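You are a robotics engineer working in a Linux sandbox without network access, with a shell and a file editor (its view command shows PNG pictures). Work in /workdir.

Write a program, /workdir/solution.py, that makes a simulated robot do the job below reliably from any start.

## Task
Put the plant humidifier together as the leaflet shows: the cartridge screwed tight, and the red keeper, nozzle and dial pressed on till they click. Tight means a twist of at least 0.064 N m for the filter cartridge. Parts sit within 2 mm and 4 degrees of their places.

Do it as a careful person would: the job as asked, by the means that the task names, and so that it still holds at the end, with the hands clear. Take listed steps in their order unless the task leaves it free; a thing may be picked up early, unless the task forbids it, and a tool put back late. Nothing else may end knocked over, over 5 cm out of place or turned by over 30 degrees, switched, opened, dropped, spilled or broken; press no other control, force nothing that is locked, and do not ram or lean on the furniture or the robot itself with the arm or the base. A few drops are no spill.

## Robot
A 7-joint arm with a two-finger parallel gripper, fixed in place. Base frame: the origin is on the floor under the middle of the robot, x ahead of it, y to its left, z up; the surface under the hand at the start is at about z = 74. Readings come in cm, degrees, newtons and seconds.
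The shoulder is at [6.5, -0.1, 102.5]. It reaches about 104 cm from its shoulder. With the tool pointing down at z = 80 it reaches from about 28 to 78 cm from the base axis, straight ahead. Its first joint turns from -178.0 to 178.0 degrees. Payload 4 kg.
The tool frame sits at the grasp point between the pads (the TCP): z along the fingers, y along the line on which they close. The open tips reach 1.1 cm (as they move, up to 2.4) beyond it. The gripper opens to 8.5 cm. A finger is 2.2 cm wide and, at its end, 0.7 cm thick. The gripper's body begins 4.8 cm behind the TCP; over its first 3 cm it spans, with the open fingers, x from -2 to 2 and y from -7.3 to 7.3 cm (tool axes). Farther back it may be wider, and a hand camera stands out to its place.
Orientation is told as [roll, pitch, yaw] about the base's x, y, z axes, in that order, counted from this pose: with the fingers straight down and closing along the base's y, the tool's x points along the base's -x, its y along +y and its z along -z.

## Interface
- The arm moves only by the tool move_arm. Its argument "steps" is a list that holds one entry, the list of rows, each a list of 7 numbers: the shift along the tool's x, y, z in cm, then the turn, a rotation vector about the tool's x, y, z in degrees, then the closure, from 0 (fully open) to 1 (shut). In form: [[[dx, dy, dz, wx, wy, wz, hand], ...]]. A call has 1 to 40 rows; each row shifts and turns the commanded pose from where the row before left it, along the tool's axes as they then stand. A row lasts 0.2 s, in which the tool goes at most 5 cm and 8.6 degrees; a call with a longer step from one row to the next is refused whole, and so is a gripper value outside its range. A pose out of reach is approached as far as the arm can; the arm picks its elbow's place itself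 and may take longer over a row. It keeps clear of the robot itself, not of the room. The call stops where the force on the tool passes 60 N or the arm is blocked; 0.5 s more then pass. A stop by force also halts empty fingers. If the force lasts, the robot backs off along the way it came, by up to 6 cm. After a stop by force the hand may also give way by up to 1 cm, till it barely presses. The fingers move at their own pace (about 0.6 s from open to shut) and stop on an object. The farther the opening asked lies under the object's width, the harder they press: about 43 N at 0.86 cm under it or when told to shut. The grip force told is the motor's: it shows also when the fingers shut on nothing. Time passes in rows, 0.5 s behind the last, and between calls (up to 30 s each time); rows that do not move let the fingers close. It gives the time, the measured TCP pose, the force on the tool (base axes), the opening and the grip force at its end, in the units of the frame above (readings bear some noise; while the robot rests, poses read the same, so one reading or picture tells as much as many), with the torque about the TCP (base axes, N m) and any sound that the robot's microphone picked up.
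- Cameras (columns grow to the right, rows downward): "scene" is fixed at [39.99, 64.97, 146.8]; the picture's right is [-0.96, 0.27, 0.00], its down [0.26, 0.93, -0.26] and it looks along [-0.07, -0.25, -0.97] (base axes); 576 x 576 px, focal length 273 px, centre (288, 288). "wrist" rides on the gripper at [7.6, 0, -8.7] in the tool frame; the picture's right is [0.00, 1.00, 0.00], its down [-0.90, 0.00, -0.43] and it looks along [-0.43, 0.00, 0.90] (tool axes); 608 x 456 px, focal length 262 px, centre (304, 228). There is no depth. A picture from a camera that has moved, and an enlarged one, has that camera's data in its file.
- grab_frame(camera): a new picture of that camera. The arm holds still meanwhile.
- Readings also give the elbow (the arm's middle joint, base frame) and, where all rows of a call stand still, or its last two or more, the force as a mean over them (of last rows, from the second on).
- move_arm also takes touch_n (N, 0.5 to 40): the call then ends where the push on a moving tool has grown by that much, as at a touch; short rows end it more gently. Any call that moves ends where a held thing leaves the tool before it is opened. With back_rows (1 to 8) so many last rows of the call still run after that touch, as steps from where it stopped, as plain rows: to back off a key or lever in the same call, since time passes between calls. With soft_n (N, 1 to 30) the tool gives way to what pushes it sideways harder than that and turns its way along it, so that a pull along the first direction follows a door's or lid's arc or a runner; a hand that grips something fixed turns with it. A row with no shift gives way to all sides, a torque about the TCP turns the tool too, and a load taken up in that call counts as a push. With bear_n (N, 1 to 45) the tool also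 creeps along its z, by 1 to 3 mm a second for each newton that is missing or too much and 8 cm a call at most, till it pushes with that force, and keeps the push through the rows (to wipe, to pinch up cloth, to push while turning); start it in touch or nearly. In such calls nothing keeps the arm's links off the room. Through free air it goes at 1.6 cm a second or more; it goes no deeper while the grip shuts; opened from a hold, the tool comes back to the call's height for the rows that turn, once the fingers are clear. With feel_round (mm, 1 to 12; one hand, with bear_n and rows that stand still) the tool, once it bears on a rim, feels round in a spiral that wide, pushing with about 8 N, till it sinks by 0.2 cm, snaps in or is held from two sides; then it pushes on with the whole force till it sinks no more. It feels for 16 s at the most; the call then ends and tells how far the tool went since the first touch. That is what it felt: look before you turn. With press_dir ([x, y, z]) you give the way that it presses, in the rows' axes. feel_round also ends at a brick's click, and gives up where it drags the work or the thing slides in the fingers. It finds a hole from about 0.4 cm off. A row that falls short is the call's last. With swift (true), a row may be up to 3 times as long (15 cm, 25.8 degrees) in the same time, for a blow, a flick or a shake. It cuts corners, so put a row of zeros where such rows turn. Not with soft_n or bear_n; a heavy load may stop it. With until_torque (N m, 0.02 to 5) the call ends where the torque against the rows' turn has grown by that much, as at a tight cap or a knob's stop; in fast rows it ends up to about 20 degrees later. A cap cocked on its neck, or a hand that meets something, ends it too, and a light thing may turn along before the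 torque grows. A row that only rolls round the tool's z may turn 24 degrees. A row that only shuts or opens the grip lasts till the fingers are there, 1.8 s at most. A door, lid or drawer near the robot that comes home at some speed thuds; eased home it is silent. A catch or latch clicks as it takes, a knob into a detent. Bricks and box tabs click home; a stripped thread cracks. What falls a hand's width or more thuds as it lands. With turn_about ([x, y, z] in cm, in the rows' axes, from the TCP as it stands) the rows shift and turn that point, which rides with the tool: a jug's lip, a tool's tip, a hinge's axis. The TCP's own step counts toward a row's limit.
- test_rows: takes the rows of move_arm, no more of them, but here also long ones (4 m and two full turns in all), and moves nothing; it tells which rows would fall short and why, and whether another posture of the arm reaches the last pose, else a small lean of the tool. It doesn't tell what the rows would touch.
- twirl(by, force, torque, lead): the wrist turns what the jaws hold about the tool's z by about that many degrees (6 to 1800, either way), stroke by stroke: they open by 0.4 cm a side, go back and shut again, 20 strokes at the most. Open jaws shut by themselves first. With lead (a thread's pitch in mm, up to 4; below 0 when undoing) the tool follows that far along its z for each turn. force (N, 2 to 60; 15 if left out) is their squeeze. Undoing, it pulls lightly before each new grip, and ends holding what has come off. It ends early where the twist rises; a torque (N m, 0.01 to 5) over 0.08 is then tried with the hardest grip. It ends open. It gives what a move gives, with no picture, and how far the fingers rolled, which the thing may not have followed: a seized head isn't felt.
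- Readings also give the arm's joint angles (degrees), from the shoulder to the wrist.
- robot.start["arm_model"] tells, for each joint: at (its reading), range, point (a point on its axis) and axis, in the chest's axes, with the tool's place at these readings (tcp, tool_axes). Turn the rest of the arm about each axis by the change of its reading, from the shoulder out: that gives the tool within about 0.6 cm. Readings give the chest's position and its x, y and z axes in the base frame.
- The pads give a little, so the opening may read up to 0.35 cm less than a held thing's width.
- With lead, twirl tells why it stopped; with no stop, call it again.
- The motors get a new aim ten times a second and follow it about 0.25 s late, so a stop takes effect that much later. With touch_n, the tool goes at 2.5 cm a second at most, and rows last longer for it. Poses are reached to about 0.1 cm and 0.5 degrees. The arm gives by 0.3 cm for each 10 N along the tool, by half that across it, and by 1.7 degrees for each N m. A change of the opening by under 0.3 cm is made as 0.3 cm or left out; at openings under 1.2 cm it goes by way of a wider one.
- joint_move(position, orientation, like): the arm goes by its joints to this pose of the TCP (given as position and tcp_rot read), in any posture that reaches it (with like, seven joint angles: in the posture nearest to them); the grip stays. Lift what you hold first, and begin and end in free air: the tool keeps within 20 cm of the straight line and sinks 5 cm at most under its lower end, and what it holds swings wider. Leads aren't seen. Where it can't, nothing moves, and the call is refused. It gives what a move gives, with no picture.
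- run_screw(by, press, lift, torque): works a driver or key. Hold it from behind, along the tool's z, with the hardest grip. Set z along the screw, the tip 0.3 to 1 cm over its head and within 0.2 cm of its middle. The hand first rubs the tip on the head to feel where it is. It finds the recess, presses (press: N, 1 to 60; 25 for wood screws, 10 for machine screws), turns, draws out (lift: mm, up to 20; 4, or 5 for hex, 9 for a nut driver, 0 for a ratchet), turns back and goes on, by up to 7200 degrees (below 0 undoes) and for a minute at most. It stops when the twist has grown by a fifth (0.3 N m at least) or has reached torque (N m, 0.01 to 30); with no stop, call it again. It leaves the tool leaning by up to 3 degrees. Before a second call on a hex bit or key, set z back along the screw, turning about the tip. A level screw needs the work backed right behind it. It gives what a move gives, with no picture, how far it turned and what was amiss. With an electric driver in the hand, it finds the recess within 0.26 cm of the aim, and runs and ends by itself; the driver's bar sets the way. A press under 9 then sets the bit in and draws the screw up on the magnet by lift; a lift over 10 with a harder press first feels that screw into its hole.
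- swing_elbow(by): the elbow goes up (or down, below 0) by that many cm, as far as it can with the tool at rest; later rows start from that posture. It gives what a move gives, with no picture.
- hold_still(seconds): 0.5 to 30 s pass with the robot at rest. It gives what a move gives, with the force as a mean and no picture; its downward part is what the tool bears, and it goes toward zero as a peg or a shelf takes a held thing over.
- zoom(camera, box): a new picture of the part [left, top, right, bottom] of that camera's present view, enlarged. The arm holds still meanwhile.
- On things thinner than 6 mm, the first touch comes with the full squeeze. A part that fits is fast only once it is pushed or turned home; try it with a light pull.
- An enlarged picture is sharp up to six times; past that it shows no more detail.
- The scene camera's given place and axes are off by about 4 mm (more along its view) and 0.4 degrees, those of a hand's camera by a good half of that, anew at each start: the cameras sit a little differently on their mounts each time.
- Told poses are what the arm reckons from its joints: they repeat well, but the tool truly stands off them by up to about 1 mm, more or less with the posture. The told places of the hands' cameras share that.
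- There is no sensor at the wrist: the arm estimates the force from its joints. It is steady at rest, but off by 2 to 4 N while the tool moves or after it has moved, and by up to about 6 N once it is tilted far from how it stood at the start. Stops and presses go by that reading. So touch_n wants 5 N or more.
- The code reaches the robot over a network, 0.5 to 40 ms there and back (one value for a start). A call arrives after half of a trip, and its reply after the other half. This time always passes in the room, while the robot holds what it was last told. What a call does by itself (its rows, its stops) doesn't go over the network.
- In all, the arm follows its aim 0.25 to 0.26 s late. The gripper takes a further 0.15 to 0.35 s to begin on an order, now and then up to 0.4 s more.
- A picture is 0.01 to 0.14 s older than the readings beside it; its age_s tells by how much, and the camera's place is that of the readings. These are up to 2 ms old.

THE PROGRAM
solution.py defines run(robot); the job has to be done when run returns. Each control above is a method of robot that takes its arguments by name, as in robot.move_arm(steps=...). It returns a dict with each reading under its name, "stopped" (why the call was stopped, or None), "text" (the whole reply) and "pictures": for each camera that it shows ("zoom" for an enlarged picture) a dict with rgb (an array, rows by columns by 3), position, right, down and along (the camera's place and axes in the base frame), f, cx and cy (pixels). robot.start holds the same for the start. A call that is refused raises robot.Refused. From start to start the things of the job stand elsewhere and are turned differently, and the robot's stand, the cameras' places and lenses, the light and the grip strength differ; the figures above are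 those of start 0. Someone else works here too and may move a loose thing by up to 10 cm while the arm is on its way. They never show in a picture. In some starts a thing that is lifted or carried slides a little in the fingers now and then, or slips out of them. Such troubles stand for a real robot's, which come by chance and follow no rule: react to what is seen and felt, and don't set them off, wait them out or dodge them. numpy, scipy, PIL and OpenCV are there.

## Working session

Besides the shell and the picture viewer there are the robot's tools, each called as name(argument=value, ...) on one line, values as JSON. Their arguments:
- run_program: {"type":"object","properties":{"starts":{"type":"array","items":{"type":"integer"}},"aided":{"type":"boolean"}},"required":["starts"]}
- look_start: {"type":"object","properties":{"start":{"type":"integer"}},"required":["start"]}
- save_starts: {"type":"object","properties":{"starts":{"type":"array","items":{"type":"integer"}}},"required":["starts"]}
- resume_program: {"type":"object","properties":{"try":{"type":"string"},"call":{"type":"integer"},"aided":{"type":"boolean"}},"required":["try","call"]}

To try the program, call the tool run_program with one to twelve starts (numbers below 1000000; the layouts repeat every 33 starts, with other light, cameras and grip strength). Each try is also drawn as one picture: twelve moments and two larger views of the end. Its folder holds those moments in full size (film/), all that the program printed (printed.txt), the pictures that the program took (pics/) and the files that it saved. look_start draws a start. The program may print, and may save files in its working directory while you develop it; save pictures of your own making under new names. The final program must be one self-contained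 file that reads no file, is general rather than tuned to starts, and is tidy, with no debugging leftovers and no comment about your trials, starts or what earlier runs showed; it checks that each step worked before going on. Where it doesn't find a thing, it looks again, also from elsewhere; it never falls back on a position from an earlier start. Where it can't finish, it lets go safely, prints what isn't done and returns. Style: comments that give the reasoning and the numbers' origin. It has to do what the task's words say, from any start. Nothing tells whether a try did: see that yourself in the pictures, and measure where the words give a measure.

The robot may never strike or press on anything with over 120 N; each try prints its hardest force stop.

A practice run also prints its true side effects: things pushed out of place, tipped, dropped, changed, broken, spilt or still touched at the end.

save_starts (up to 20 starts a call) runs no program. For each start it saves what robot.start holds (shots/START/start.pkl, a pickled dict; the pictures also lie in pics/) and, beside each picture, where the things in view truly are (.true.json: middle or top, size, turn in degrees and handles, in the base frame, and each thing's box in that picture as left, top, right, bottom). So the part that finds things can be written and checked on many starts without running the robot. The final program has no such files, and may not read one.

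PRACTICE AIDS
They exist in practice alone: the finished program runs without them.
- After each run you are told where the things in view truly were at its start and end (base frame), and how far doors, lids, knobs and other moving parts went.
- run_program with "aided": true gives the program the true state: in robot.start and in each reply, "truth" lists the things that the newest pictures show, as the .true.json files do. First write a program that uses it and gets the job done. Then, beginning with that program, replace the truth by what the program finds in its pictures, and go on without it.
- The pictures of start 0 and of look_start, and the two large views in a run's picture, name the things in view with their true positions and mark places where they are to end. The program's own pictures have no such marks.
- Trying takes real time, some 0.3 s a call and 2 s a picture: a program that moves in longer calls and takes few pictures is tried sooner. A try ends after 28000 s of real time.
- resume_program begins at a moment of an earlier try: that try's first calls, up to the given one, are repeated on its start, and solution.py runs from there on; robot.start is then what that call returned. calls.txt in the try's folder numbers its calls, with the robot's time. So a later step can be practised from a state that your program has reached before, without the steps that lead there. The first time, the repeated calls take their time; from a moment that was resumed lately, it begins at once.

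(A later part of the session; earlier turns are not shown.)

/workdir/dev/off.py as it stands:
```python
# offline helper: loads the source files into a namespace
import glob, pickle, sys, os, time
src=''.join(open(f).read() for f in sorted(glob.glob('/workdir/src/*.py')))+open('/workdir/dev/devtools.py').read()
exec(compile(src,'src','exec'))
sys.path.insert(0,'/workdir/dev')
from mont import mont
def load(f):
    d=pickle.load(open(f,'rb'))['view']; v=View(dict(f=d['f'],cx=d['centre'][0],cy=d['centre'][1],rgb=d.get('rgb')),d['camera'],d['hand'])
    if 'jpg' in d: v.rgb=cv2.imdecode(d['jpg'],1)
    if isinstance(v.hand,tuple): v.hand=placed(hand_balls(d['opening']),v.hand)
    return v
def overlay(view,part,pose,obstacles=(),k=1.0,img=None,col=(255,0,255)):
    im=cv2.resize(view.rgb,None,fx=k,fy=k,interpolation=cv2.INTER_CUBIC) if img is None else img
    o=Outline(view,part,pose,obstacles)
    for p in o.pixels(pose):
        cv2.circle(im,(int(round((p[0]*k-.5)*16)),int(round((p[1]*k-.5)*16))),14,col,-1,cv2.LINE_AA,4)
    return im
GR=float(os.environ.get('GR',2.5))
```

```bash
cd /workdir && cat src/30_vision.py src/40_finding.py src/50_arm.py
```

```text
# --------------------------------------------------------------------------
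# Pictures, and fitting a part's edges to them
# --------------------------------------------------------------------------

def sample(image, pixels):
    """The image's values at pixel coordinates (a grid of them); 0 outside the image."""
    pixels = np.clip(pixels - 0.5, -9, 9999).astype(np.float32)
    return cv2.remap(image, pixels[..., 0], pixels[..., 1], cv2.INTER_LINEAR)


def hidden(points, eye, obstacles, depth=0.05):
    """Which points lie behind an obstacle, found by stepping along their rays."""
    steps = np.concatenate([np.arange(0.1, 2.0, 0.1), np.arange(2.0, 18.0, 0.3)])
    steps = steps[steps < norm(points - eye).min()]
    probes = points[:, None] + unit(eye - points)[:, None] * steps[:, None]
    blocked = np.zeros(len(points), bool)
    for distance in obstacles:
        blocked |= (distance(probes) < -depth).any(axis=1)
    return blocked


class View:
    """A camera's pose and lens, with its picture and the hand's balls as they stood then."""

    def __init__(self, picture, camera, hand=None):
        self.rgb, self.f = picture.get("rgb"), picture["f"]
        self.centre = np.array([picture["cx"], picture["cy"]])
        self.camera, self.eye, self.hand = camera, camera[0], hand
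        self.smooth, self.edginess = lru_cache()(self.smooth), lru_cache()(self.edginess)

    def project(self, points):
        local = (points - self.eye) @ self.camera[1]
        return self.centre + self.f * local[..., :2] / np.maximum(local[..., 2:], 1e-3)

    def rays(self, pixels):
        flat = (np.asarray(pixels, float) - self.centre) / self.f
        return np.concatenate([flat, np.ones_like(flat[..., :1])], -1) @ self.camera[1].T

    def on_level(self, pixels, z):
        """Where the rays through the pixels meet the height z."""
        rays = self.rays(pixels)
        return self.eye + rays * (z - self.eye[2]) / np.minimum(rays[..., 2:], -1e-3)

    def scale(self, point):
        """Pixels per cm at that point."""
        return self.f / max((point - self.eye) @ self.camera[1][:, 2], 1.0)

    def framed(self, points, margin=4):
        pixels, size = self.project(points), np.array(self.rgb.shape[1::-1])
        return np.all((pixels > margin) & (pixels < size - margin), axis=-1)

    def behind_hand(self, points):
        rays, centres, radii = unit(points - self.eye), self.hand[:, :3] - self.eye, self.hand[:, 3]
        along = rays @ centres.T
        hit = (norm(centres) ** 2 - along ** 2 < radii ** 2) & (along > 0)
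        hit &= (along < norm(points - self.eye)[:, None]) & (norm(centres) > radii + 0.5)
        return hit.any(axis=1)

    def shows(self, points, obstacles):
        """Which of the points are in plain sight."""
        seen = self.framed(points) & ~self.behind_hand(points)
        if seen.any():
            seen[seen] = ~hidden(points[seen], self.eye, obstacles)
        return seen

    def smooth(self, blur):
        return cv2.GaussianBlur(self.rgb.astype(np.float32), (0, 0), blur)

    def edginess(self, pitch):
        """The products xx, xy and yy of the relative change over so many pixels."""
        image = self.smooth(0.7 * pitch)
        gain = (pitch / 8 / (image.mean(axis=2) + 25))[..., None]
        gx, gy = cv2.Sobel(image, -1, 1, 0) * gain, cv2.Sobel(image, -1, 0, 1) * gain
        return np.dstack([(gx * gx).sum(2), (gx * gy).sum(2), (gy * gy).sum(2)])

    @cached_property
    def grain(self):
        """The usual change from one pixel to the next where there is no edge."""
        return np.median(norm(np.diff(self.smooth(1.0)[::4], axis=1)))

    @cached_property
    def tones(self):
        """Each pixel's log red/green, log blue/green and log brightness.

        Light and colour cast only add a constant to these.
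        """
        red, green, blue = np.moveaxis(np.log(self.smooth(1.0) + 8), -1, 0)
        return np.dstack([red - green, blue - green, (red + green + blue) / 3])

    @cached_property
    def past_hand(self):
        """The pixels that the hand leaves free."""
        height, width = self.rgb.shape[:2]
        grid = np.stack(np.meshgrid(np.arange(2, width, 4), np.arange(2, height, 4)), -1)
        covered = self.behind_hand(self.eye + 50 * self.rays(grid.reshape(-1, 2)))
        covered = cv2.dilate(covered.reshape(grid.shape[:2]).astype(np.uint8), np.ones((3, 3)))
        return cv2.resize(covered, (width, height), interpolation=cv2.INTER_NEAREST) == 0


class Outline:
    """The edges of a part that a view should show, and their matches in the picture."""

    def __init__(self, view, part, pose, obstacles):
        self.view = view
        points, tangents = part.edges(pose, view.eye)
        world = pose[0] + points @ pose[1].T
        seen = view.shows(world, [part.obstacle(pose), *obstacles])
        self.points, self.tangents = points[seen], tangents[seen]
        # The silhouette always shows; an edge between two faces does only in the right light.
        hull = cv2.convexHull(view.project(world).astype(np.float32))
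        inside = [cv2.pointPolygonTest(hull, tuple(pixel), True) for pixel in self.pixels(pose)]
        self.outer = np.array(inside) < 0.02 * view.scale(pose[0])
        self.importance = np.where(self.outer, 3.0, 1.0)
        self.image = view.smooth(1.0)

    def pixels(self, pose):
        return self.view.project(pose[0] + self.points @ pose[1].T)

    def normals(self, pose):
        ahead = self.view.project(pose[0] + (self.points + 0.01 * self.tangents) @ pose[1].T)
        return unit(ahead - self.pixels(pose))[:, ::-1] * [1, -1]

    def search(self, pose, ways, span):
        """The pose, shifted by up to span along two ways, that lies best on the picture's edges."""
        scale = self.view.scale(pose[0] + pose[1] @ self.points.mean(axis=0))
        pitch = max(2, round(span * scale / 22))
        tensor = self.view.edginess(pitch)
        steps = np.arange(-span, span + 1e-6, pitch / scale)
        shifts = np.stack(np.meshgrid(steps, steps), -1).reshape(-1, 2) @ ways
        some = slice(None, None, 1 + len(self.points) // 250)
        world = pose[0] + self.points[some] @ pose[1].T
        xx, xy, yy = np.moveaxis(sample(tensor, self.view.project(world + shifts[:, None])), -1, 0)
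        nx, ny = self.normals(pose)[some].T
        across = xx * nx * nx + 2 * xy * nx * ny + yy * ny * ny
        # An edge counts as far as it runs the right way, and strong ones no more than clear ones.
        score = (across ** 2 / (xx + yy + 1e-9) / (across + 0.04 ** 2)) ** 2
        return pose[0] + shifts[np.argmax(score @ self.importance[some])], pose[1]

    def match(self, pose, window):
        """For each point, find the edge across it within so many pixels."""
        offsets = np.arange(-window - 1.0, window + 1.1, 0.5)
        pixels, self.normal = self.pixels(pose), self.normals(pose)
        strips = sample(self.image, pixels[:, None] + offsets[:, None] * self.normal[:, None])
        slope = norm(strips[:, 2:] - strips[:, :-2])
        left, mid, right = slope[:, :-2], slope[:, 1:-1], slope[:, 2:]
        offsets = offsets[2:-2]
        # A clear edge changes the brightness by 2 % a pixel, and stands out of the grain.
        clear = np.hypot(0.02 * np.sqrt(self.importance) * (strips.mean(axis=(1, 2)) + 25),
                         2.5 * self.view.grain)[:, None]
        strength = np.where((mid >= left) & (mid > right), mid ** 2 / (mid ** 2 + clear ** 2), 0.0)
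        nearest = np.argmax(strength * np.exp(-(offsets / window) ** 2), axis=1)
        best = np.arange(len(pixels)), nearest
        bend = np.minimum((left - 2 * mid + right)[best], -1e-9)
        offset = offsets[nearest] + np.clip(0.25 * (left - right)[best] / bend, -0.5, 0.5)
        self.found, self.weight = pixels + offset[:, None] * self.normal, strength[best]

    def misses(self, pose):
        return np.sum((self.pixels(pose) - self.found) * self.normal, axis=1)

    def refine(self, pose, ways, pivot):
        """The pose, moved in the given ways (shift and turn), that lies on the picture's edges."""
        def moved(amounts):
            shift, spin = np.split(amounts @ ways, 2)
            return pivot + shift + turn(spin) @ (pose[0] - pivot), turn(spin) @ pose[1]

        amounts, prior = np.zeros(len(ways)), np.eye(len(ways))
        for window in (7.0, 7.0, 6.0, 5.0, 4.0, 3.0, 3.0, 2.5):
            self.match(moved(amounts), window)
            miss = self.misses(moved(amounts))
            slope = np.column_stack([self.misses(moved(amounts + 0.01 * way)) - miss
                                     for way in prior]) / 0.01
            # Neighbouring points err together, so some ten of them count as one reading.
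            weight = 0.1 * self.weight / (1 + (2.5 * miss / window) ** 2) ** 2
            amounts -= np.linalg.solve(slope.T @ (weight[:, None] * slope) + prior,
                                       slope.T @ (weight * miss) + amounts)
        return moved(amounts)

    def hits(self, pose):
        """For each point, how clear an edge lies within 1.5 pixels of it, from 0 to 1."""
        self.match(pose, 3.0)
        return self.weight * (np.abs(self.misses(pose)) < 1.5)


class Fit:
    """The pose near a guess at which a part's edges match a view.

    shifts and turns are the ways in which it may move, each as long as the move to be
    expected. The first two shifts are searched over the span before refining. support
    is the share of its edges that the picture shows; evidence weighs different guesses.
    """

    def __init__(self, view, part, guess, shifts, turns=(), span=0.0, obstacles=()):
        self.pose, self.support, self.evidence = guess, 0.0, -np.inf
        outline = Outline(view, part, guess, obstacles)
        if span and len(outline.points) >= 20:
            self.pose = outline.search(guess, unit(np.array(shifts[:2])), span)
            outline = Outline(view, part, self.pose, obstacles)
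        if len(outline.points) < 20:
            return
        ways = np.array([[*s, 0, 0, 0] for s in shifts] + [[0, 0, 0, *t] for t in turns], float)
        pivot = self.pose[0] + self.pose[1] @ outline.points.mean(axis=0)
        self.pose = outline.refine(self.pose, ways, pivot)
        hits = outline.hits(self.pose)
        self.support = float(np.average(hits, weights=outline.importance))
        # Each hit counts against what lies midway between chance and a right outline.
        self.evidence = float((hits - np.where(outline.outer, 0.5, 0.25)) @ outline.importance)


def likeliest(fits):
    return max(fits, key=lambda fit: fit.evidence)


# --------------------------------------------------------------------------
# Finding things by their colours
# --------------------------------------------------------------------------

# The middle and spread of each colour's tones, less the table's, as the parts show them.
COLOURS = {"white": ((-0.06, 0.12, 0.15), (0.08, 0.075, 0.6)),
           "grey": ((-0.08, 0.16, -0.55), (0.12, 0.11, 0.4)),
           "black": ((-0.06, 0.14, -1.3), (0.22, 0.22, 0.75)),
           "yellow": ((0.07, -0.95, -0.3), (0.2, 0.55, 1.1)),
           "red": ((0.85, 0.03, -0.55), (0.5, 0.25, 1.1)),
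           "teal": ((-0.95, 0.16, -0.5), (0.47, 0.2, 1.0)),
           "blue": ((-0.48, 0.35, -0.5), (0.27, 0.19, 1.1)),
           "orange": ((0.47, -0.55, -0.3), (0.24, 0.32, 1.0)),
           "table": ((0.0, 0.0, -0.1), (0.06, 0.075, 0.7))}


def table_tone(view, known):
    """The table's tones in a wide view, or the known ones if it shows too little of it."""
    tones = view.tones[view.past_hand]
    if known is None:
        # The table is the warmest pale colour to fill 4 % of the view: wood is above 0.4.
        warmth = tones[:, 0] - tones[:, 1]
        pale = (np.abs(tones[:, 0] + 0.6 * tones[:, 1]) < 0.08) & (tones[:, 2] > 4.2)
        bands = [pale & (np.abs(warmth - w) < 0.02) for w in np.arange(0.36, 0.04, -0.02)]
        known = next((np.median(tones[b], axis=0) for b in bands if b.mean() > 0.04), None)
    for _ in range(3 if known is not None else 0):
        near = norm((tones - known) / [0.05, 0.05, 0.5]) < 1
        if near.mean() > 0.04:
            known = np.median(tones[near], axis=0)
    return known


def coloured(view, colour, tone):
    """An image that is 1 where the view shows the colour."""
    middle, spread = COLOURS[colour]
    return ((norm((view.tones - tone - middle) / spread) < 1) & view.past_hand).astype(np.float32)


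def showing(view, part, pose, tone, obstacles):
    """The shares of a part's body at which the view shows its colour, and bare table."""
    points = pose[0] + part.core @ pose[1].T
    seen, pixels = view.shows(points, obstacles), view.project(points[None])
    return [float(np.mean(seen * sample(coloured(view, colour, tone), pixels)))
            for colour in (part.colour, "table")]


def attitudes(part, step):
    """The ways a part may rest: its axes, and its middle's height over the surface."""
    ways = [(np.eye(3), part.height / 2)]
    if part.tumbled and part.radius < WIDEST / 2:
        ways.append((turn(180 * X), part.height / 2))
        ways += [(axes_along(level(a)), part.radius) for a in range(0, 360, step)]
    return ways


def sightings(view, part, tone, surface):
    """Likely poses of a part on a surface, best first: its colour inside, and not round it."""
    mask = coloured(view, part.colour, tone)

    def likeness(feet, axes, halo):
        inside, around = (sample(mask, view.project(feet[:, None] + points @ axes.T)).mean(axis=1)
                          for points in (part.core, halo))
        return np.where(inside > 0.55, inside - around, 0.0)

    stride = max(1, int(min(part.radius, 2.0) * view.f / (view.eye[2] - surface) / 4))
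    seeds = ndimage.maximum_filter(mask[::stride, ::stride], 5)    # its middle may be a hole
    pixels = np.argwhere(seeds)[:32000, ::-1] * stride + 0.5       # as many as remap takes
    rough = []
    for axes, height in attitudes(part, 15 if part.height > 5 else 45) if len(pixels) else []:
        middles = view.on_level(pixels, surface + height)
        score = likeness(part.centred(middles, axes)[0], axes, part.halo)
        rough += [(score[i], middles[i], axes) for i in np.flatnonzero(score > 0.25)]
    places = []
    for _, middle, axes in sorted(rough, key=lambda entry: -entry[0]):
        if all(norm(middle - other) > max(part.radius, part.height / 2) for other, _ in places):
            places.append((middle, axes))

    # Seen at a slant the part covers some of its halo; without that it is placed more sharply.
    steps = np.linspace(-1, 1, 21) * (0.5 + 0.15 * max(part.height, 2 * part.radius))
    shifts = np.array([[x, y, 0.0] for x in steps for y in steps])
    found = []
    for place in places[:12]:
        pose = part.centred(*place)
        rim = cv2.convexHull(view.project(placed(part.balls, pose)[:, :3]).astype(np.float32))
        beyond = [-cv2.pointPolygonTest(rim, tuple(pixel), True) / view.scale(place[0])
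                  for pixel in view.project(pose[0] + part.halo @ pose[1].T)]
        score = likeness(pose[0] + shifts, pose[1], part.halo[beyond >= np.percentile(beyond, 60)])
        found.append((score.max(), pose[0] + shifts[score >= score.max() - 0.02].mean(axis=0),
                      pose[1]))
    return [entry[1:] for entry in sorted(found, key=lambda entry: -entry[0]) if entry[0] > 0.55]


def box_heading(view, foot, tone):
    """The base's axes, from the white control box that stands out of its bowl."""
    top = np.array([[x, y, BOX_TOP] for x in (7.0, 8.5, 10.0) for y in (-1.8, -0.9, 0.9, 1.8)])
    beside = np.array([[x, y, 1.5] for x, y in ((8, 3.4), (10, 3.4), (8, -3.4), (10, -3.4),
                                                (12, 1.2), (12, -1.2))])
    mask = coloured(view, "white", tone)
    options = np.array([turn(Z * a) for a in range(0, 360, 2)])
    on, off = (sample(mask, view.project(foot + points @ options.transpose(0, 2, 1))).mean(axis=1)
               for points in (top, beside))
    return options[np.argmax(ndimage.gaussian_filter1d(on - 0.6 * off, 3, mode="wrap"))]


class Ground:
    """A map of the table: where it is bare, and what else stands on it."""

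    CELL, REACH = 0.5, 120.0

    def __init__(self, views, parts, top):
        self.top = top
        steps = np.arange(-self.REACH, self.REACH, self.CELL)
        cells = np.stack([*np.meshgrid(steps, steps), np.full((len(steps),) * 2, top)], -1)
        bare, pale, dark = np.zeros((3, len(steps), len(steps)), bool)
        for view, tone in views:
            free = view.past_hand.astype(np.uint8)
            for part in parts:    # with 1.5 to spare for their shadows and the light they throw
                balls = placed(part.balls, part.pose)[:, :3]
                hull = cv2.convexHull(view.project(balls).astype(np.int32))
                cv2.fillConvexPoly(free, hull, 0)
                cv2.polylines(free, [hull], True, 0, int(4.0 * view.scale(part.middle)))
            pixels = view.project(cells)
            seen = sample(free.astype(np.float32), pixels) > 0.99
            table = sample(coloured(view, "table", tone), pixels) > 0.5
            red, blue, light = np.moveaxis(sample(view.tones, pixels) - tone, -1, 0)
            other = seen & ~table & (red - blue < 0.1)    # floor and wood are warmer than the table
            bare |= seen & table
            pale |= other & (light > -0.35)
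            dark |= other
        patches, _ = ndimage.label(ndimage.binary_opening(bare, iterations=2))
        largest = patches == 1 + np.argmax(np.bincount(patches.ravel(), minlength=2)[1:])
        table = np.zeros(bare.shape, np.uint8)
        if largest.any():
            cv2.fillConvexPoly(table, cv2.convexHull(np.argwhere(largest)[:, ::-1]), 1)
        # Dark things beyond the table's edge are on the floor; pale ones may be a leaflet.
        taken = ndimage.binary_opening(~bare & (pale | dark & (table > 0)), iterations=1)
        taken = ndimage.binary_fill_holes(taken)
        self.to_clutter = self.CELL * (ndimage.distance_transform_edt(~taken)
                                       - ndimage.distance_transform_edt(taken))
        self.to_border = self.CELL * ndimage.distance_transform_edt((table > 0) & ~taken)

    def lookup(self, field, points):
        cell = np.clip(np.rint((points[..., :2] + self.REACH) / self.CELL), 0, len(field) - 1)
        return field[cell[..., 1].astype(int), cell[..., 0].astype(int)]

    def room(self, points):
        """How far the bare table reaches round the points."""
        return self.lookup(self.to_border, points)

    def distance(self, points):
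        """The clutter as an obstacle.

        Pictures give no heights, so each patch is taken for the worst there is: a 5 cm
        wall, and behind it a leaflet that leans back by 33 degrees and is 27 cm high.
        """
        aside, height = self.lookup(self.to_clutter, points), points[..., 2] - self.top
        lean = np.radians(33)
        return np.maximum.reduce([aside, (height - 5) * np.sin(lean) + aside * np.cos(lean),
                                  height - 27])


# --------------------------------------------------------------------------
# The robot
# --------------------------------------------------------------------------

TOUCH = 7.0    # N; a touch that is sought. The reading is off by up to 4 while the arm moves.
BUMP = 11.0    # N; a touch that should not be


class Arm:
    """The robot's controls in terms of poses, with its latest readings."""

    def __init__(self, robot):
        self.robot = robot
        self.mount = (CAMERA_AT, CAMERA_AXES)    # the wrist camera in the tool frame
        self.lens = {k: robot.start["pictures"]["wrist"][k] for k in ("f", "cx", "cy")}
        self.clicked = False
        self.note(robot.start)
        self.asked, self.unloaded = self.width, self.force

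    def note(self, reply):
        self.reply, self.width = reply, reply["grip_width"]
        self.force = np.array(reply["ft_force"])
        axes = Rotation.from_euler("xyz", reply["tcp_rot"], degrees=True).as_matrix() @ ROT_ZERO
        self.pose = np.array(reply["position"]), axes
        self.clicked |= bool(re.search(r"heard:.*(snap|click)", reply["text"]))
        log_reply(reply)  #DEV

    def call(self, control, **arguments):
        """Run a control; gives the reason if it was stopped."""
        log_call(control, arguments)  #DEV
        try:
            self.note(getattr(self.robot, control)(**arguments))
        except self.robot.Refused as refusal:
            raise Trouble(f"{control} was refused: {refusal}") from refusal
        return self.reply["stopped"]

    def follow(self, poses, **options):
        """Move through the poses, one row each unless that is too long, and let the arm settle."""
        poses = [pose for a, b in zip([self.pose, *poses], poses) for pose in poses_along(a, b, 4.5, 8.0)]
        closure = float(np.clip(1.0 - self.asked / WIDEST, 0.0, 1.0))
        rows = [[*map(float, relative(a, b)[0]), *map(float, turn_between(a[1], b[1])), closure]
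                for a, b in zip([self.pose, *poses], poses)]
        stopped = None
        while rows and not stopped:
            stopped, rows = self.call("move_arm", steps=[rows[:40]], **options), rows[40:]
        self.call("hold_still", seconds=0.7)    # it creeps for about half a second
        return stopped

    def shift(self, by, step=1.0, **options):
        """Move straight, by so much a row."""
        end = self.pose[0] + by, self.pose[1]
        return self.follow(poses_along(self.pose, end, step, 1.0), **options)

    def trim(self, goal, within, lever=np.zeros(3)):
        """Steer onto a pose close by, judged at a point of the tool; joints stick by 0.1 cm."""
        for gain in (1.0, 1.0, 0.7, 0.7, 0.5):
            point, axes = self.pose[0] + self.pose[1] @ lever, self.pose[1]
            miss, twist = goal[0] + goal[1] @ lever - point, turn_between(axes, goal[1])
            if norm(miss * [1, 1, 0.5]) < within and norm(twist * [1, 1, 0.3]) < 0.5:
                break
            axes = axes @ turn(gain * twist * (norm(twist) > 0.3))
            aim = point + gain * miss - axes @ lever, axes
            if self.follow(poses_along(self.pose, aim, 0.8, 3.0), touch_n=BUMP):
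                break

    def tare(self):
        """Take the present force reading for none: it depends on the posture."""
        self.unloaded = self.force

    @property
    def load(self):
        """How hard the tool presses down."""
        return (self.force - self.unloaded)[2]

    def bear(self, load):
        """Move as far as the arm's springiness needs for it to press straight down that hard.

        The tool yields a little every way, and more about the shoulder and the elbow.
        """
        more = self.force - self.unloaded - load * Z
        levers = self.pose[0] - SHOULDER, self.pose[0] - self.reply["elbow"]
        self.shift(0.03 * more + 1e-5 * sum(np.cross(np.cross(r, more), r) for r in levers), 0.15)

    def unwind(self):
        """Roll the last joint back from its stop, the hand being in free air."""
        roll = self.reply["joint angles"][6] - np.clip(self.reply["joint angles"][6], -90, 90)
        if roll:
            self.follow([(self.pose[0], self.pose[1] @ turn(Z * roll))])

    def jaws(self, opening):
        opening = float(np.clip(opening, 0.0, WIDEST))
        if abs(opening - self.asked) > 0.05:
            self.asked = opening
            self.follow([self.pose])

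    def raise_elbow(self):
        """The elbow wanders sideways in long moves; the plans count on its being on top."""
        if abs(self.reply["joint angles"][2]) > 20.0:
            self.call("swing_elbow", by=30.0)
            self.call("hold_still", seconds=0.7)

    def view(self, picture, pose=None):
        pose = pose or self.pose
        return View(picture, compose(pose, self.mount), placed(hand_balls(self.width), pose))

    def snap(self):
        """The wrist camera's whole picture."""
        reply = self.robot.grab_frame(camera="wrist")
        note_truth(reply)  #DEV
        return self.view(reply["pictures"]["wrist"])

    def close_up(self, points, margin):
        """An enlarged wrist picture that shows the points with a margin in cm round them."""
        lens = self.view(self.lens)
        points = np.atleast_2d(points)[:, :3]
        pixels, size = lens.project(points), 2 * lens.centre
        need = np.ptp(pixels, axis=0) / 2 + margin * lens.scale(points.mean(axis=0))
        # Sharp up to six times; over 55 pixels a cm would show only the parts' flutes.
        least = max(1 / 6, lens.scale(points.mean(axis=0)) / 55.0)
        half = size / 2 * min(1.0, max((2 * need / size).max(), least))
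        middle = np.clip((pixels.min(axis=0) + pixels.max(axis=0)) / 2, half, size - half)
        box = [int(round(v)) for v in (*(middle - half), *(middle + half))]
        reply = self.robot.zoom(camera="wrist", box=box)
        note_truth(reply)  #DEV
        return self.view(reply["pictures"]["zoom"])
```

```bash
cd /workdir && cat src/60_bench.py; ls dev; cat dev/build.sh dev/lg.sh dev/sub.py; ls runs | tail -5
```

```text
# --------------------------------------------------------------------------
# Grips. A grip is the part's pose in the tool frame. The pads always close across
# the part's axis, so the hand may turn freely about it between taking and placing.
# --------------------------------------------------------------------------

PAD = 1.1       # half a pad's width
ROOM = 0.7      # how far the jaws open beyond a part to let it go
HOVER = 4.0     # from so far above, the hand comes straight down
HEADINGS = np.arange(-150.0, 151.0, 15.0)    # counted from outward
TILTS = np.arange(-65.0, 66.0, 5.0)

# A way to take a part: its cost, the hand's pose, and the opening on the way down.
Grasp = namedtuple("Grasp", "cost hand opening")
# A way to set a part down: where, the hand's heading, and the part's quarter turns from upright.
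Berth = namedtuple("Berth", "spot heading quarters")
# A part's way from a grasp to a berth, or to its seat if there is no berth.
Move = namedtuple("Move", "cost part grasp berth")


def standing_grip(part, tilt):
    """The grip on an upright part; a tilted pad takes it near its lower corner."""
    axes = hand_axes(0.0, tilt)
    edge = np.array([-0.65 * np.clip(tilt / 25.0, -1, 1), 0.0, tip_reach(part.waist)])
    height = part.tips_at + (PAD - abs(edge[0])) * abs(np.sin(np.radians(tilt)))
    return relative((height * Z - axes @ edge, axes), (np.zeros(3), np.eye(3)))


def lying_grasp(part, pose, side, tilt):
    """The hand's pose at a lying part, with the camera at its top (side 1) or foot (-1)."""
    foot, axis = pose[0], pose[1][:, 2]
    axes = hand_axes(azimuth(side * axis), tilt)
    # The pads' lower corner goes 0.3 over the surface. For standing the part up, it goes
    # so far from the foot that the other corner will be clear of the table.
    reach = 0.35 + 2 * PAD * np.cos(np.radians(tilt)) if side * tilt < -20 else 0.0
    reach = np.clip(reach, 0.5 * part.height, 0.7 * part.height)
    corner = foot + reach * axis - (part.radius - 0.3) * Z
    edge = [-PAD * np.clip(tilt / 25.0, -1, 1), 0.0, tip_reach(part.waist)]
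    return corner - axes @ edge, axes


def upright_tilt(grip):
    """The hand's tilt at which the part in it is upright."""
    return np.degrees(np.arctan2(grip[1][0, 2], -grip[1][2, 2]))


def holding(grip, foot, heading):
    """The hand's pose that has the held part upright, with its foot at a place."""
    axes = hand_axes(heading, upright_tilt(grip))
    return foot - axes @ grip[0], axes


def berthed(part, grip, berth):
    """The hand's pose at a berth, and how far the part has to drop for the pads to stay clear."""
    axes = hand_axes(berth.heading, upright_tilt(grip) + 90.0 * berth.quarters)
    middle = berth.spot + Z * (part.radius if berth.quarters % 2 else part.height / 2)
    point = middle - axes @ (grip[0] + grip[1][:, 2] * part.height / 2)
    lowest = point[2] + axes[2, 2] * tip_reach(part.waist) - PAD * abs(axes[2, 0])
    drop = max(0.0, berth.spot[2] + 0.2 - lowest)
    return (point + drop * Z, axes), drop


def cheapest(options):
    """The first-ranked of (cost, ...) options, or None if none has a finite cost."""
    return min((o for o in options if np.isfinite(o[0])), key=lambda o: o[0], default=None)


# --------------------------------------------------------------------------
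# What stands on the bench, and plans for the hand among it
# --------------------------------------------------------------------------

class Bench:
    def __init__(self):
        self.top = 74.0    # the task's figure; measured later with the camera's mount
        self.kit = make_kit()
        self.base = self.kit["base"]
        self.ground = None

    def table(self, points):
        return points[..., 2] - self.top

    def parts(self, *skipped):
        """The parts whose places are known, as obstacles."""
        return [p.obstacle() for p in self.kit.values() if p.pose is not None and p not in skipped]

    def things(self, *skipped):
        return self.parts(*skipped) + ([self.ground.distance] if self.ground else [])

    def place(self, part, pose):
        """Note a part's pose; what is seated on it goes along."""
        part.pose = pose
        for other in self.kit.values():
            if other.host is part and other.seated:
                self.place(other, pose and (other.seat, np.eye(3)))

    def surfaces(self):
        """The heights at which a dropped part may have come to rest."""
        lid = self.kit["lid"]
        return [self.top, self.top + (lid.rise + 1.1 if lid.seated else FLOOR)]

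    def rests(self, part, pose):
        """Whether a part can be there: on the table beside the others, or on the base's top."""
        with self.supposing():
            part.pose = pose
            middle, aloft = part.middle, part.bottom[2] > self.top + 1.0
        if aloft:
            return self.base.pose is not None and norm((middle - self.base.pose[0])[:2]) < 5.5
        return all(norm((middle - other.middle)[:2]) > (other.radius + part.radius) / 2
                   for other in self.kit.values() if other is not part and other.pose)

    @contextmanager
    def supposing(self):
        """Changes to the parts' poses within this are taken back."""
        poses = {part: part.pose for part in self.kit.values()}
        try:
            yield
        finally:
            for part, pose in poses.items():
                part.pose = pose

    def rate(self, pose, opening, rise=HOVER, own=None):
        """The cost of bringing the hand straight down to a pose; infinite if it cannot be done."""
        postures = [posture(*raised(pose, height)) for height in (-0.5, rise)]
        if any(joints is None for joints in postures):
            return np.inf
        balls = hand_balls(opening)
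        swept = np.vstack([placed(balls, raised(pose, h)) for h in np.linspace(0, rise, 4)])
        if clearance(swept, [self.table] + ([own.obstacle()] if own else [])) < 0.1:
            return np.inf
        if own:    # the camera has to see the part that is to be taken, too
            eye = pose[0] + pose[1] @ CAMERA_AT + rise * Z
            sight = np.linspace([*eye, 0.0], [*(pose[0] + pose[1][:, 2]), 1.0], 16)[:-3]
            swept = np.vstack([swept, sight])
        room = clearance(swept, self.things(own))
        return np.inf if room < 0.25 else max(map(strain, postures)) + 0.6 * np.exp(-room / 0.8)

    def grasps(self, part):
        """The best grasp at each tilt, with 0.8 between pad and part, or 0.4 where it is tight."""
        bottom = part.bottom
        if part.lying:
            groups = [[lying_grasp(part, part.pose, side, t)] for side in (1, -1) for t in TILTS]
        elif part is self.base:    # by its boss, closing between the post and the stud
            groups = [[holding(standing_grip(part, t), bottom, azimuth(side * part.pose[1][:, 1]))]
                      for side in (1, -1) for t in (0.0, 10.0, 20.0)]
        else:
            groups = [[holding(standing_grip(part, t), bottom, outward(bottom) + h) for h in HEADINGS]
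                      for t in TILTS[np.abs(TILTS) <= 50]]

        def best(group, opening, penalty):
            penalty += abs(heading_and_tilt(group[0][1])[1]) / 100
            return cheapest(Grasp(penalty + self.rate(hand, opening, own=part), hand, opening)
                            for hand in group)

        return list(filter(None, (best(group, part.waist + 1.6, 0.0)
                                  or best(group, part.waist + 0.8, 0.4) for group in groups)))

    def seating(self, part, grip):
        """The cost and the hand's heading for bringing a part in that grip to its seat."""
        if part.fastening == "screwed" and abs(upright_tilt(grip)) > 2.5:
            return np.inf, None    # it has to be turned about the tool's own axis
        foot, rise = part.seat + part.drop * Z, max(HOVER, part.depth + 1.5)
        return cheapest((self.rate(holding(grip, foot, heading), part.waist + ROOM, rise), heading)
                        for heading in outward(foot) + HEADINGS) or (np.inf, None)

    def room_at(self, points, part):
        """How far the table is free round the points, the part itself aside."""
        gaps = [distance(points + height * Z) for distance in self.parts(part) for height in (1, 4)]
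        return np.min([self.ground.room(points), *gaps], axis=0)

    def table_points(self, step):
        """Points on the table at the distances where the hand can both point down and tilt."""
        away = outward(self.base.pose[0])
        return np.array([SHOULDER * [1, 1, 0] + radius * level(away + angle) + self.top * Z
                         for radius in np.arange(42.0, 63.0, step)
                         for angle in np.arange(-45.0, 46.0, step)])

    def spots(self, part, lying):
        """Up to three free places to set a part down, roomy and near ones first."""
        points = self.table_points(1.5)
        room = self.room_at(points, part) - (max(part.radius, part.height / 2) if lying
                                             else part.radius)
        merit = np.minimum(room, 6.0) - 0.05 * norm(points - part.middle)
        spots = []
        for i in np.argsort(-merit):
            if len(spots) < 3 and room[i] > 1.5 and all(norm(points[i] - s) > 7 for s in spots):
                spots.append(points[i])
        return spots

    def standing_up(self, part, pose):
        """The cost of taking a part that lay so with a tilt that lets it be stood up."""
        with self.supposing():
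            part.pose = pose
            return min(self.rate(lying_grasp(part, pose, side, -side * tilt), part.waist + 1.6,
                                 own=part) for side in (1, -1) for tilt in (45.0, 55.0, 65.0))

    def berthing(self, part, grasps, lying):
        """The cheapest move that leaves a part upright, or lying, in a handy place."""
        options, spots, start = [], self.spots(part, lying), part.pose
        with self.supposing():
            part.pose = None
            for spot in spots:
                later = {}
                for grasp, quarters, heading in product(grasps, (1, -1) if lying else (0,), HEADINGS):
                    grip = relative(grasp.hand, start)
                    berth = Berth(spot, outward(spot) + heading, quarters)
                    pose, drop = berthed(part, grip, berth)
                    if drop > 0.7 or abs(wrap(upright_tilt(grip) + 90 * quarters)) > TILTS[-1] + 1:
                        continue
                    cost = grasp.cost + drop + self.rate(pose, part.waist + ROOM)
                    if lying and np.isfinite(cost):
                        if (heading, quarters) not in later:
                            later[heading, quarters] = self.standing_up(part, compose(pose, grip))
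                        cost += later[heading, quarters]
                    options.append(Move(cost, part, grasp, berth))
                if any(move.cost < 1.5 for move in options):
                    break
        return cheapest(options)

    def next_move(self, part):
        """The next move that brings a part nearer to its seat.

        A part that cannot go straight there is first stood up in a handy place, and one
        that cannot be stood up from where it is, is first laid down there. If it is
        hemmed in, a neighbour has to make room.
        """
        grasps, start = self.grasps(part), part.pose
        with self.supposing():
            part.pose = None
            move = cheapest(Move(g.cost + self.seating(part, relative(g.hand, start))[0], part, g, None)
                            for g in grasps if start[1][2, 2] > 0.9)
        move = move or self.berthing(part, grasps, False) or self.berthing(part, grasps, True)
        loose = [p for p in self.kit.values() if p is not part and p.pose is not None and not p.seated]
        for other in sorted(loose, key=lambda p: p.obstacle()(part.middle))[:2]:
            if other is self.base:
                move = move or self.base_move(0.0)
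            else:
                move = move or self.berthing(other, self.grasps(other), other.lying)
        if not move:
            raise Trouble(f"the hand cannot get at the {part.name}")
        return move

    def base_cost(self, pose):
        """How hard the two most awkward steps would be with the base there."""
        cartridge, dial = self.kit["cartridge"], self.kit["dial"]
        cost = 0.0
        with self.supposing():
            self.place(self.base, pose)
            if not cartridge.done:    # screwing swings the hand all round
                grip = standing_grip(cartridge, 0.0)
                swept = np.vstack([placed(hand_balls(cartridge.waist + ROOM),
                                          holding(grip, cartridge.seat, h)) for h in range(0, 360, 20)])
                cost += self.seating(cartridge, grip)[0]
                cost += np.inf if clearance(swept, self.things(self.base)) < 0.2 else 0.0
            for part in list(self.kit.values())[1:]:    # the dial goes on beside the whole stack
                part.pose = None if part is dial else (part.seat, np.eye(3))
            return cost + min(self.seating(dial, standing_grip(dial, tilt))[0] + abs(tilt) / 100
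                              for tilt in (0.0, 10.0, 20.0, 30.0, 40.0))

    def base_move(self, bearable):
        """A move that makes the base easier to work on, if it costs more than is bearable."""
        base, start = self.base, self.base.pose
        now = self.base_cost(start)
        if now < bearable or self.kit["tank"].seated:    # the tank covers the boss
            return None
        points = self.table_points(1.5)
        options = []
        for point, off in product(points[self.room_at(points, base) > base.radius + 1.5],
                                  np.arange(-90.0, 91.0, 15.0)):
            pose = point, turn(Z * (outward(point) + 180.0 + off))
            underside = placed(base.balls[base.balls[:, 2] < 1.0], pose)[:, :3] - 0.5 * Z
            gap = self.room_at(underside, base).min() - 0.5
            # Best is well within reach, with the control box half towards the robot, room
            # for a finger all round, and little carrying.
            far = max(0.0, norm((point - SHOULDER)[:2]) - 55.0)
            if gap > 1.0:
                options.append((far / 8 + abs(abs(off) - 45) / 120 + max(0.0, 4.0 - gap) / 2
                                + norm(point - start[0]) / 15, pose))
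        grasps = self.grasps(base)
        for _, pose in sorted(options, key=lambda option: option[0])[:30]:
            with self.supposing():
                base.pose = None
                ends = [compose(pose, relative(start, grasp.hand)) for grasp in grasps]
                move = cheapest(Move(grasp.cost + self.rate(end, base.waist + ROOM), base, grasp,
                                     Berth(pose[0], heading_and_tilt(end[1])[0], 0))
                                for grasp, end in zip(grasps, ends))
            if move and self.base_cost(pose) < min(now + 0.2, 2.0):
                return move
        return None

    def route(self, start, goal, balls, step, margin=1.5):
        """Three legs of poses from start to goal: up, across and down, as low as keeps the margin."""
        obstacles = [self.table, *self.things()]

        def room(poses):
            return clearance(np.vstack([placed(balls, pose) for pose in poses]), obstacles)

        # Close to its ends a way cannot be freer than they are.
        needs = [min(margin, room([pose])) - 0.15 for pose in (start, goal)]
        hop = norm((goal[0] - start[0])[:2]) < 1.0 and norm(turn_between(start[1], goal[1])) < 10
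        climbs, lowest = ([start], [goal]), max(start[0][2], goal[0][2])
        for height in np.arange(lowest, max(lowest + 1.0, self.top + 44.0), 1.5):
            for climb, end, need in zip(climbs, (start, goal), needs):
                below = climb[-1][0][2]
                for z in np.linspace(below, height, 2 + int(height - below))[1:]:
                    climb.append(within_reach(raised(end, z - end[0][2])))
                    if climb[-1] is None or room(climb[-1:]) < need:
                        raise Trouble("no free way up or down for the hand")
            tops = climbs[0][-1], climbs[1][-1]
            if room(swing_along(*tops, 1.0, 4.0)) >= (min(needs) if hop else margin - 0.15):
                # The arm lags, and would cut the first corner without a pause.
                return climbs[0][1:] + [tops[0]], swing_along(*tops, step, 7.0), climbs[1][-2::-1]
        raise Trouble("no free way across for the hand")

    def viewpoint(self, target, distance, side=Z, slant=0.0, facing=0.0):
        """A free pose whose camera faces the target, from above or slanted from a side."""
        options = []
        for farther, heading, tilt in product((0, 4, 8), HEADINGS, np.arange(-10.0, 46.0, 5.0)):
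            eye = target + (distance + farther) * turn(np.cross(Z, side) * slant) @ Z
            axes = hand_axes(outward(target) + heading, tilt)
            pose = eye - axes @ CAMERA_AT, axes
            # Where the target would show: the fingers fill the picture's lower part.
            seen = unit((target - eye) @ axes @ CAMERA_AXES)
            joints = posture(*pose) if seen[2] > 0.82 and seen[1] < 0.2 else None
            if joints is not None:
                options.append((strain(joints) + 3 * (1 - seen[2]) + abs(heading - facing) / 200
                                + farther / 8, pose))
        obstacles = [self.table, *self.things()]
        for _, pose in sorted(options, key=lambda option: option[0]):
            if clearance(placed(hand_balls(WIDEST), pose), obstacles) > 2.0:
                return pose
        return None
build.sh
cal0.pkl
devtools.py
dims.pkl
e1.py
e2.py
e3.py
e4.py
e5.py
e6.py
e7.py
e8.py
geo.py
lg.sh
lib0.py
m1.py
m2.py
m3.py
m4.py
m5.py
m6.py
m7.py
m8.py
mont.py
off.py
show.py
show2.py
src_v1
sub.py
t_col.py
t_det.py
t_dims.py
t_fit.py
t_fit2.py
t_hand.py
t_ik.py
t_meas.py
t_mount.py
t_plan.py
t_s.py
tr.py
#!/bin/bash
# build.sh [experiment.py]  -> dev build;  build.sh final -> clean build
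cd /workdir
if [ "$1" = final ]; then cat src/*.py | grep -v '#DEV' > solution.py; else cat src/*.py dev/devtools.py ${1:+dev/$1} > solution.py; fi
python3 -m py_compile solution.py
#!/bin/bash
# lg.sh dir : log without routine measures
grep -v "measure #.*sup 0.[5-9].*tilt [0-9]*$\|sup 0.[012].*REJECT\|  cal #" $1/log.txt | sed 's/np.float64//g; s/array//; s/ fill None//; s/  */ /g' | cut -c1-${2:-170}
def sub(f,a,b):
    f='/workdir/src/'+f if '/' not in f else f
    s=open(f).read(); assert s.count(a)==1,(f,a,s.count(a)); open(f,'w').write(s.replace(a,b))
def cut(f,a,b,new):
    f='/workdir/src/'+f if '/' not in f else f
    s=open(f).read(); assert s.count(a)==1,(f,a,s.count(a)); i=s.index(a); j=s.index(b,i+1) if b else len(s); open(f,'w').write(s[:i]+new+s[j:])
017_start2
018_start0
018_start1
018_start2
018_start8
```

```bash
cd /workdir && cat dev/devtools.py dev/show.py; dev/lg.sh runs/018_start0 | head -90
```

```text
import pickle, time, os
np.set_printoptions(suppress=True, precision=2, linewidth=200)
VERBOSE = False
_known = {'stops so far','out of reach, approached as far as the arm can','mean force','text','t','position','tcp_rot','ft_force','moment','grip_width','grip_force','joint angles','elbow','chest position','chest axes','pictures','truth','arm_model',"joints allow a turn about the tool's z of"}
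_calls = [0]
def log_call(control, arguments):
    _calls[0] += 1
    if VERBOSE or control == 'twirl': say('   >', control, {k: (len(v[0]) if k == 'steps' else v) for k, v in arguments.items()})
def log_reply(r):
    extra = [l[:130] for l in r['text'].split('\n') if l.split(':')[0] not in _known and 'changed by as much' not in l and l.strip()]
    if VERBOSE or (extra and r['t'] > 0):
        say('   <', r['t'], r['position'], r['tcp_rot'], 'F', r.get('mean force', r['ft_force']), 'M', r['moment'], 'w', r['grip_width'], r['grip_force'], extra or '')
_count = [0]
def keep(view, name, **more):
    _count[0] += 1
    d = {k: v for k, v in view.__dict__.items() if k in ('f','centre','camera','hand')}
    d['jpg'] = cv2.imencode('.jpg', view.rgb, [cv2.IMWRITE_JPEG_QUALITY, 97])[1]
    pickle.dump(dict(view=d, truth={n: TRUTH[n] for n in FRESH}, **more), open('k%03d_%s.pkl' % (_count[0], name.replace(' ', '_')), 'wb'))
TRUE = {'base':'humidifier base','float ring':'float ring','keeper':'float keeper','cartridge':'filter cartridge','tank':'humidifier tank','pipe':'mist pipe','lid':'tank lid','nozzle':'mist nozzle','dial':'mist dial'}
def true_pose(part, t):
    c = np.array(t['centre'], float)
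    if part.name == 'base':
        axes = turn(Z * (t['yaw'] - 90)); return c - axes @ [2.4, 0, 3.0], axes
    axes = np.eye(3) if t['tilt'] < 45 else axes_along(-level(t['yaw']))
    return c - axes[:, 2] * part.height / 2, axes
TRUTH = {}; FRESH = set()
def note_truth(r):
    _calls[0] += 1
    FRESH.clear()
    for t in r.get('truth') or []:
        old = TRUTH.get(t['name'])
        if old and t['name'] in TRUE.values() and t['centre'][2] < 82 and abs(old['centre'][2] - t['centre'][2]) < .2 and norm(np.array(old['centre']) - t['centre']) > 1.5 and old['centre'][2] - 74 < dict(zip(TRUE.values(), (3.2, .9, .9, 1.8, 5.2, 7.7, 1.6, 1.5, 1.1)))[t['name']]: say('  TRUTH moved', t['name'], old['centre'], t['centre'], 'last seen at call', old['call'])
        t['call'] = _calls[0]
        TRUTH[t['name']] = t; FRESH.add(t['name'])
def log_fit(what, view, part, guess, fit, share, needed, hand=None, **more):
    mid = lambda p: p[0] + p[1][:, 2] * part.height / 2
    out = ['  %s #%d' % (what, _count[0] + 1), part.name, 'sup', fit.support, 'fill', share and '%.2f/%.2f' % tuple(share), 'moved', mid(fit.pose) - mid(guess), 'turn %.1f' % (angle_between(guess[1][:, 2], fit.pose[1][:, 2]) if part.name != 'base' else turn_between(guess[1], fit.pose[1])[2])]
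    if TRUE[part.name] in FRESH:
        t = TRUTH[TRUE[part.name]]; tp = true_pose(part, t)
        out += ['ERR', mid(fit.pose) - mid(tp), 'ang %.0f' % (angle_between(tp[1][:, 2], fit.pose[1][:, 2]) if part.name != 'base' else turn_between(tp[1], fit.pose[1])[2]), 'tilt', t['tilt']]
    if fit.support <= needed or (share is not None and share[1] > .5 * share[0] + .05): out += ['REJECT']
    say(*out)
    keep(view, what + '_' + part.name, part=part.name, pose=fit.pose, guess=guess, hand=hand, support=fit.support, share=share, **more)
def final_truth(job):
    job.arm.snap(); say('END t', job.arm.reply['t'], 'cpu %.0f' % time.process_time())
def say(*a):
    with open('log.txt', 'a') as f: print('%4d' % _calls[0], *[('%.2f' % v if isinstance(v, float) else v) for v in a], file=f)
exec(open('/workdir/dev/off.py').read())
kit=make_kit(); ims=[]
for f in sys.argv[2:]:
    d=pickle.load(open(f,'rb')); v=load(f)
    try: im=overlay(v,kit[d['part']],d['pose'])
    except Exception as e: im=v.rgb.copy()
    cv2.putText(im,f.split('/')[-1][:-4],(5,20),0,.6,(255,255,0),1); ims.append(im)
c=int(sys.argv[1]); mont(ims,'/workdir/v/a.png',c,min(1,3/c))
 5 across 17 [ 78. 8. 23. 114. -12. 24. 11.] off [ 20. -0. 23. 1. -11. 0. 11.]
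 31 across 12 [ 65. 9. 33. 113. -15. 25. 15.] off [ 29. 0. 33. 1. -15. 1. 15.]
 38 across 7 [ 76. 22. 24. 90. -15. 45. 12.] off [ 17. 1. 24. 1. -15. 1. 12.]
 45 across 2 [ 74. 27. 23. 84. -14. 56. 11.] off [ 15. 1. 23. 1. -14. 1. 11.]
 56 across 26 [ 77. 52. 40. 63. -32. 75. -71.] off [ 17. 3. 40. 2. -32. 5. 19.]
 59 mount [ 0.09 -0.14 0.07 0.14 0.02 0.18 -0.1 0.03 0.02] resid 0.03
 68 move float ring 0.48 tilt -5.00 None
 85 took float ring 2.16 37.30 miss [-0.01 -0.02 0.01]
 85 peek 2 0 0
 88 grip #39 float ring sup 0.78 moved [-0.01 -0.03 0.03] turn 0.2 ERR [0.03 0.01 0.15] ang 0 tilt 0
 94 grip #41 float ring sup 0.76 moved [0. 0. 0.] turn 0.1 ERR [-0.06 -0.02 0.13] ang 0 tilt 1
 98 above [-0.02 0. 0.41]
 100 down [-0.02 0.02 0.78] [-0.1 -1.1 0.2] False
 105 seat #42 float ring sup 0.93 fill 0.90/0.00 moved [-0. 0.03 -0.05] turn 0.0 ERR [-0.01 0.04 0.02] ang 0 tilt 0
 105 DONE float ring 134.30
 113 move keeper 0.41 tilt 5.00 None
 130 took keeper 1.36 39.40 miss [ 0. -0.03 0.05]
 130 peek 2 0 0
 133 grip #52 keeper sup 0.74 moved [-0.03 -0.01 0.01] turn 0.2 ERR [-0.04 0.02 0.06] ang 0 tilt 1
 139 grip #54 keeper sup 0.77 moved [0. 0. 0.01] turn 0.1 ERR [-0.05 0.05 0.06] ang 0 tilt 0
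 149 above [-0.02 0.01 0.38]
 151 down [0.02 0.02 0.15] [0.5 0.1 0.9] True
 153 press 10.00 8.19 0.12 [0.5 1.4 9.1] False
 154 < 199.50 [35.01, 54.9, 82.17] [-0.2, 5.4, -117.9] F [-0.5, 0.5, 13.5] M [0.05, -0.15, 0.01] w 1.36 39.80 ['heard: snap']
 155 press 14.50 8.09 0.02 [-0.3 0.2 13.5] True
 162 seat #55 keeper sup 0.80 fill 0.95/0.00 moved [ 0. 0.02 -0.11] turn 0.0 ERR [-0.04 0.04 -0.05] ang 0 tilt 0
 162 DONE keeper 209.40
 172 across 13 [ 43. 14. 24. 96. -13. 78. -42.] off [18. 0. 24. 1. -5. 1. 6.]
 178 move cartridge 1.19 tilt -50.00 Berth(spot=([43.92, 21.32, 74.07]), heading=(-60.65702523161353), quarters=0)
 194 took cartridge 2.60 37.60 miss [-0.01 -0.03 0.02]
 196 across 19 [ 85. 52. 50. 99. 1. 54. -106.] off [ 30. 9. 50. 1. -38. -11. 36.]
 202 grip #67 cartridge sup 0.50 moved [-0.01 -0.01 -0.03] turn 0.1 ERR [-0.04 0.06 -0.03] ang 0 tilt 0
 206 set down cartridge [ 0.01 -0.01 -0.09] drop 0.00 load 4.40
 221 move cartridge 0.34 tilt 0.00 None
 236 took cartridge 2.60 34.70 miss [-0.02 0.01 0.03]
 236 peek 2 0 2
 238 across 15 [ 41. 52. -30. 65. 25. 68. 61.] off [-14. 4. -30. -1. 25. 3. -16.]
 241 grip #77 cartridge sup 0.69 moved [ 0.01 -0.03 -0.01] turn 0.4 ERR [ 0.04 -0.01 0.12] ang 0 tilt 0
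 247 grip #79 cartridge sup 0.62 moved [-0.01 0.01 0.02] turn 0.1 ERR [-0.03 0.03 0.05] ang 0 tilt 0
 251 above [0. 0.01 0.43]
 253 down [ 0. -0.03 0.43] [ 0.1 -0.1 1.6] True
 254 > twirl {'by': 360, 'force': 20, 'torque': 0.078, 'lead': 1.5}
 254 < 369.10 [39.41, 50.36, 82.3] [0.4, 0.1, 131.5] F [-0.23, -0.76, -0.45] M [0.29, -0.18, -0.12] w 3.84 0.10 ['fingers rolled: 360.0', 'strokes: 3']
 255 > twirl {'by': 360, 'force': 20, 'torque': 0.078, 'lead': 1.5}
 255 < 400.90 [39.38, 50.35, 82.26] [0.6, -0.2, 131.7] F [-0.23, -0.33, 0.12] M [0.22, -0.17, -0.06] w 3.84 0.10 ['fingers rolled: 360.0', 'strokes: 3']
 256 > twirl {'by': 360, 'force': 20, 'torque': 0.078, 'lead': 1.5}
 256 < 441.50 [39.33, 50.27, 82.3] [-0.3, -1.3, -169.2] F [0.57, 0.15, 0.61] M [0.07, -0.02, -0.08] w 3.84 0.00 ['fingers rolled: 332.0', 'strokes: 4', 'stopped: the twis
 257 > twirl {'by': 30, 'force': 30, 'torque': 0.11, 'lead': 1.5}
 257 < 453.70 [39.27, 50.27, 82.28] [-0.2, -1.2, -174.4] F [0.14, 0.98, -0.14] M [0.02, -0.02, -0.09] w 3.84 0.00 ['fingers rolled: 2.0', 'strokes: 2', 'stopped: the twis
 270 TROUBLE the cartridge did not stay on its seat
 281 across 11 [ 53. 40. -20. 54. 17. 90. 48.] off [ -9. 2. -20. -0. 13. 1. -7.]
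 287 move cartridge 0.61 tilt 0.00 None
 299 took cartridge 2.55 35.10 miss [ 0.02 -0.04 -0.01]
 299 peek 2 0 2
 302 grip #98 cartridge sup 0.39 moved [-0.01 -0.04 0.01] turn 0.0 ERR [-0.16 0.1 0.09] ang 0 tilt 14
 303 TROUBLE the base is no longer where it was
 308 grip #100 cartridge sup 0.42 moved [0. 0. 0.02] turn 0.1 ERR [-0.12 0.18 0.11] ang 0 tilt 14
 312 set down cartridge [ 0.22 -0.27 0.89] drop 0.00 load -7.00
 325 move cartridge 0.63 tilt 0.00 None
 340 took cartridge 2.55 42.50 miss [-0. 0.04 0.03]
 340 peek 2 0 2
 343 grip #111 cartridge sup 0.54 moved [ 0.09 -0.13 -0.02] turn 0.8 ERR [ 0.09 -0.02 -0. ] ang 1 tilt 4
 344 TROUBLE the base is no longer where it was
 349 grip #113 cartridge sup 0.54 moved [ 0.02 -0.01 -0.07] turn 0.9 ERR [ 0.05 -0.12 -0.07] ang 1 tilt 5
 353 set down cartridge [-0.01 0.01 0.46] drop 0.00 load 0.60
 366 move cartridge 0.65 tilt 0.00 None
 379 took cartridge 2.55 34.50 miss [-0.01 -0.02 0.02]
 379 peek 2 0 2
 382 grip #124 cartridge sup 0.40 moved [ 0.23 -0.26 0.31] turn 0.5 ERR [ 0.16 -0.04 0.41] ang 1 tilt 12
 383 TROUBLE the base is no longer where it was
 388 grip #126 cartridge sup 0.40 moved [-0.19 0.28 -0.29] turn 0.2 ERR [-0.1 0.18 0.14] ang 0 tilt 13
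 396 set down cartridge [0.06 0.03 0.06] drop 0.00 load 4.20
 411 move cartridge 0.66 tilt 0.00 None
 426 took cartridge 2.55 33.90 miss [-0.03 0.03 0.03]
 426 peek 2 0 2
 428 across 3 [ 47. 50. -14. 66. 11. 66. 70.] off [ -7. 1. -14. -0. 11. 0. -7.]
 429 grip #137 cartridge sup 0.49 moved [ 0.03 -0.08 0.02] turn 0.3 ERR [-0.05 0.13 0.04] ang 1 tilt 10
 430 TROUBLE the base is no longer where it was
 435 grip #139 cartridge sup 0.49 moved [-0. 0. -0.03] turn 0.4 ERR [-0.11 0.11 0.11] ang 1 tilt 11
 439 set down cartridge [ 0.2 -0.13 0.07] drop 0.00 load -5.10
 452 move cartridge 0.66 tilt 0.00 None
 456 across 12 [ 50. 44. -13. 46. 9. 90. 70.] off [ -5. 0. -13. 0. 9. -0. -5.]
 467 took cartridge 2.60 34.20 miss [-0.01 0. 0.03]
 467 peek 2 0 2
 469 across 2 [ 47. 50. -12. 66. 10. 66. 71.] off [ -6. 1. -12. -0. 10. 0. -6.]
 470 grip #150 cartridge sup 0.36 moved [-0.01 -0.04 -0. ] turn 0.0 ERR [-0.2 0.24 -0. ] ang 0 tilt 19
 471 TROUBLE the base is no longer where it was
 476 grip #152 cartridge sup 0.38 moved [-0.01 0. 0. ] turn 0.0 ERR [-0.21 0.15 0.03] ang 0 tilt 16
 486 set down cartridge [-0.05 -0.03 0.63] drop 0.00 load 0.20
 499 move cartridge 0.67 tilt 0.00 None
```

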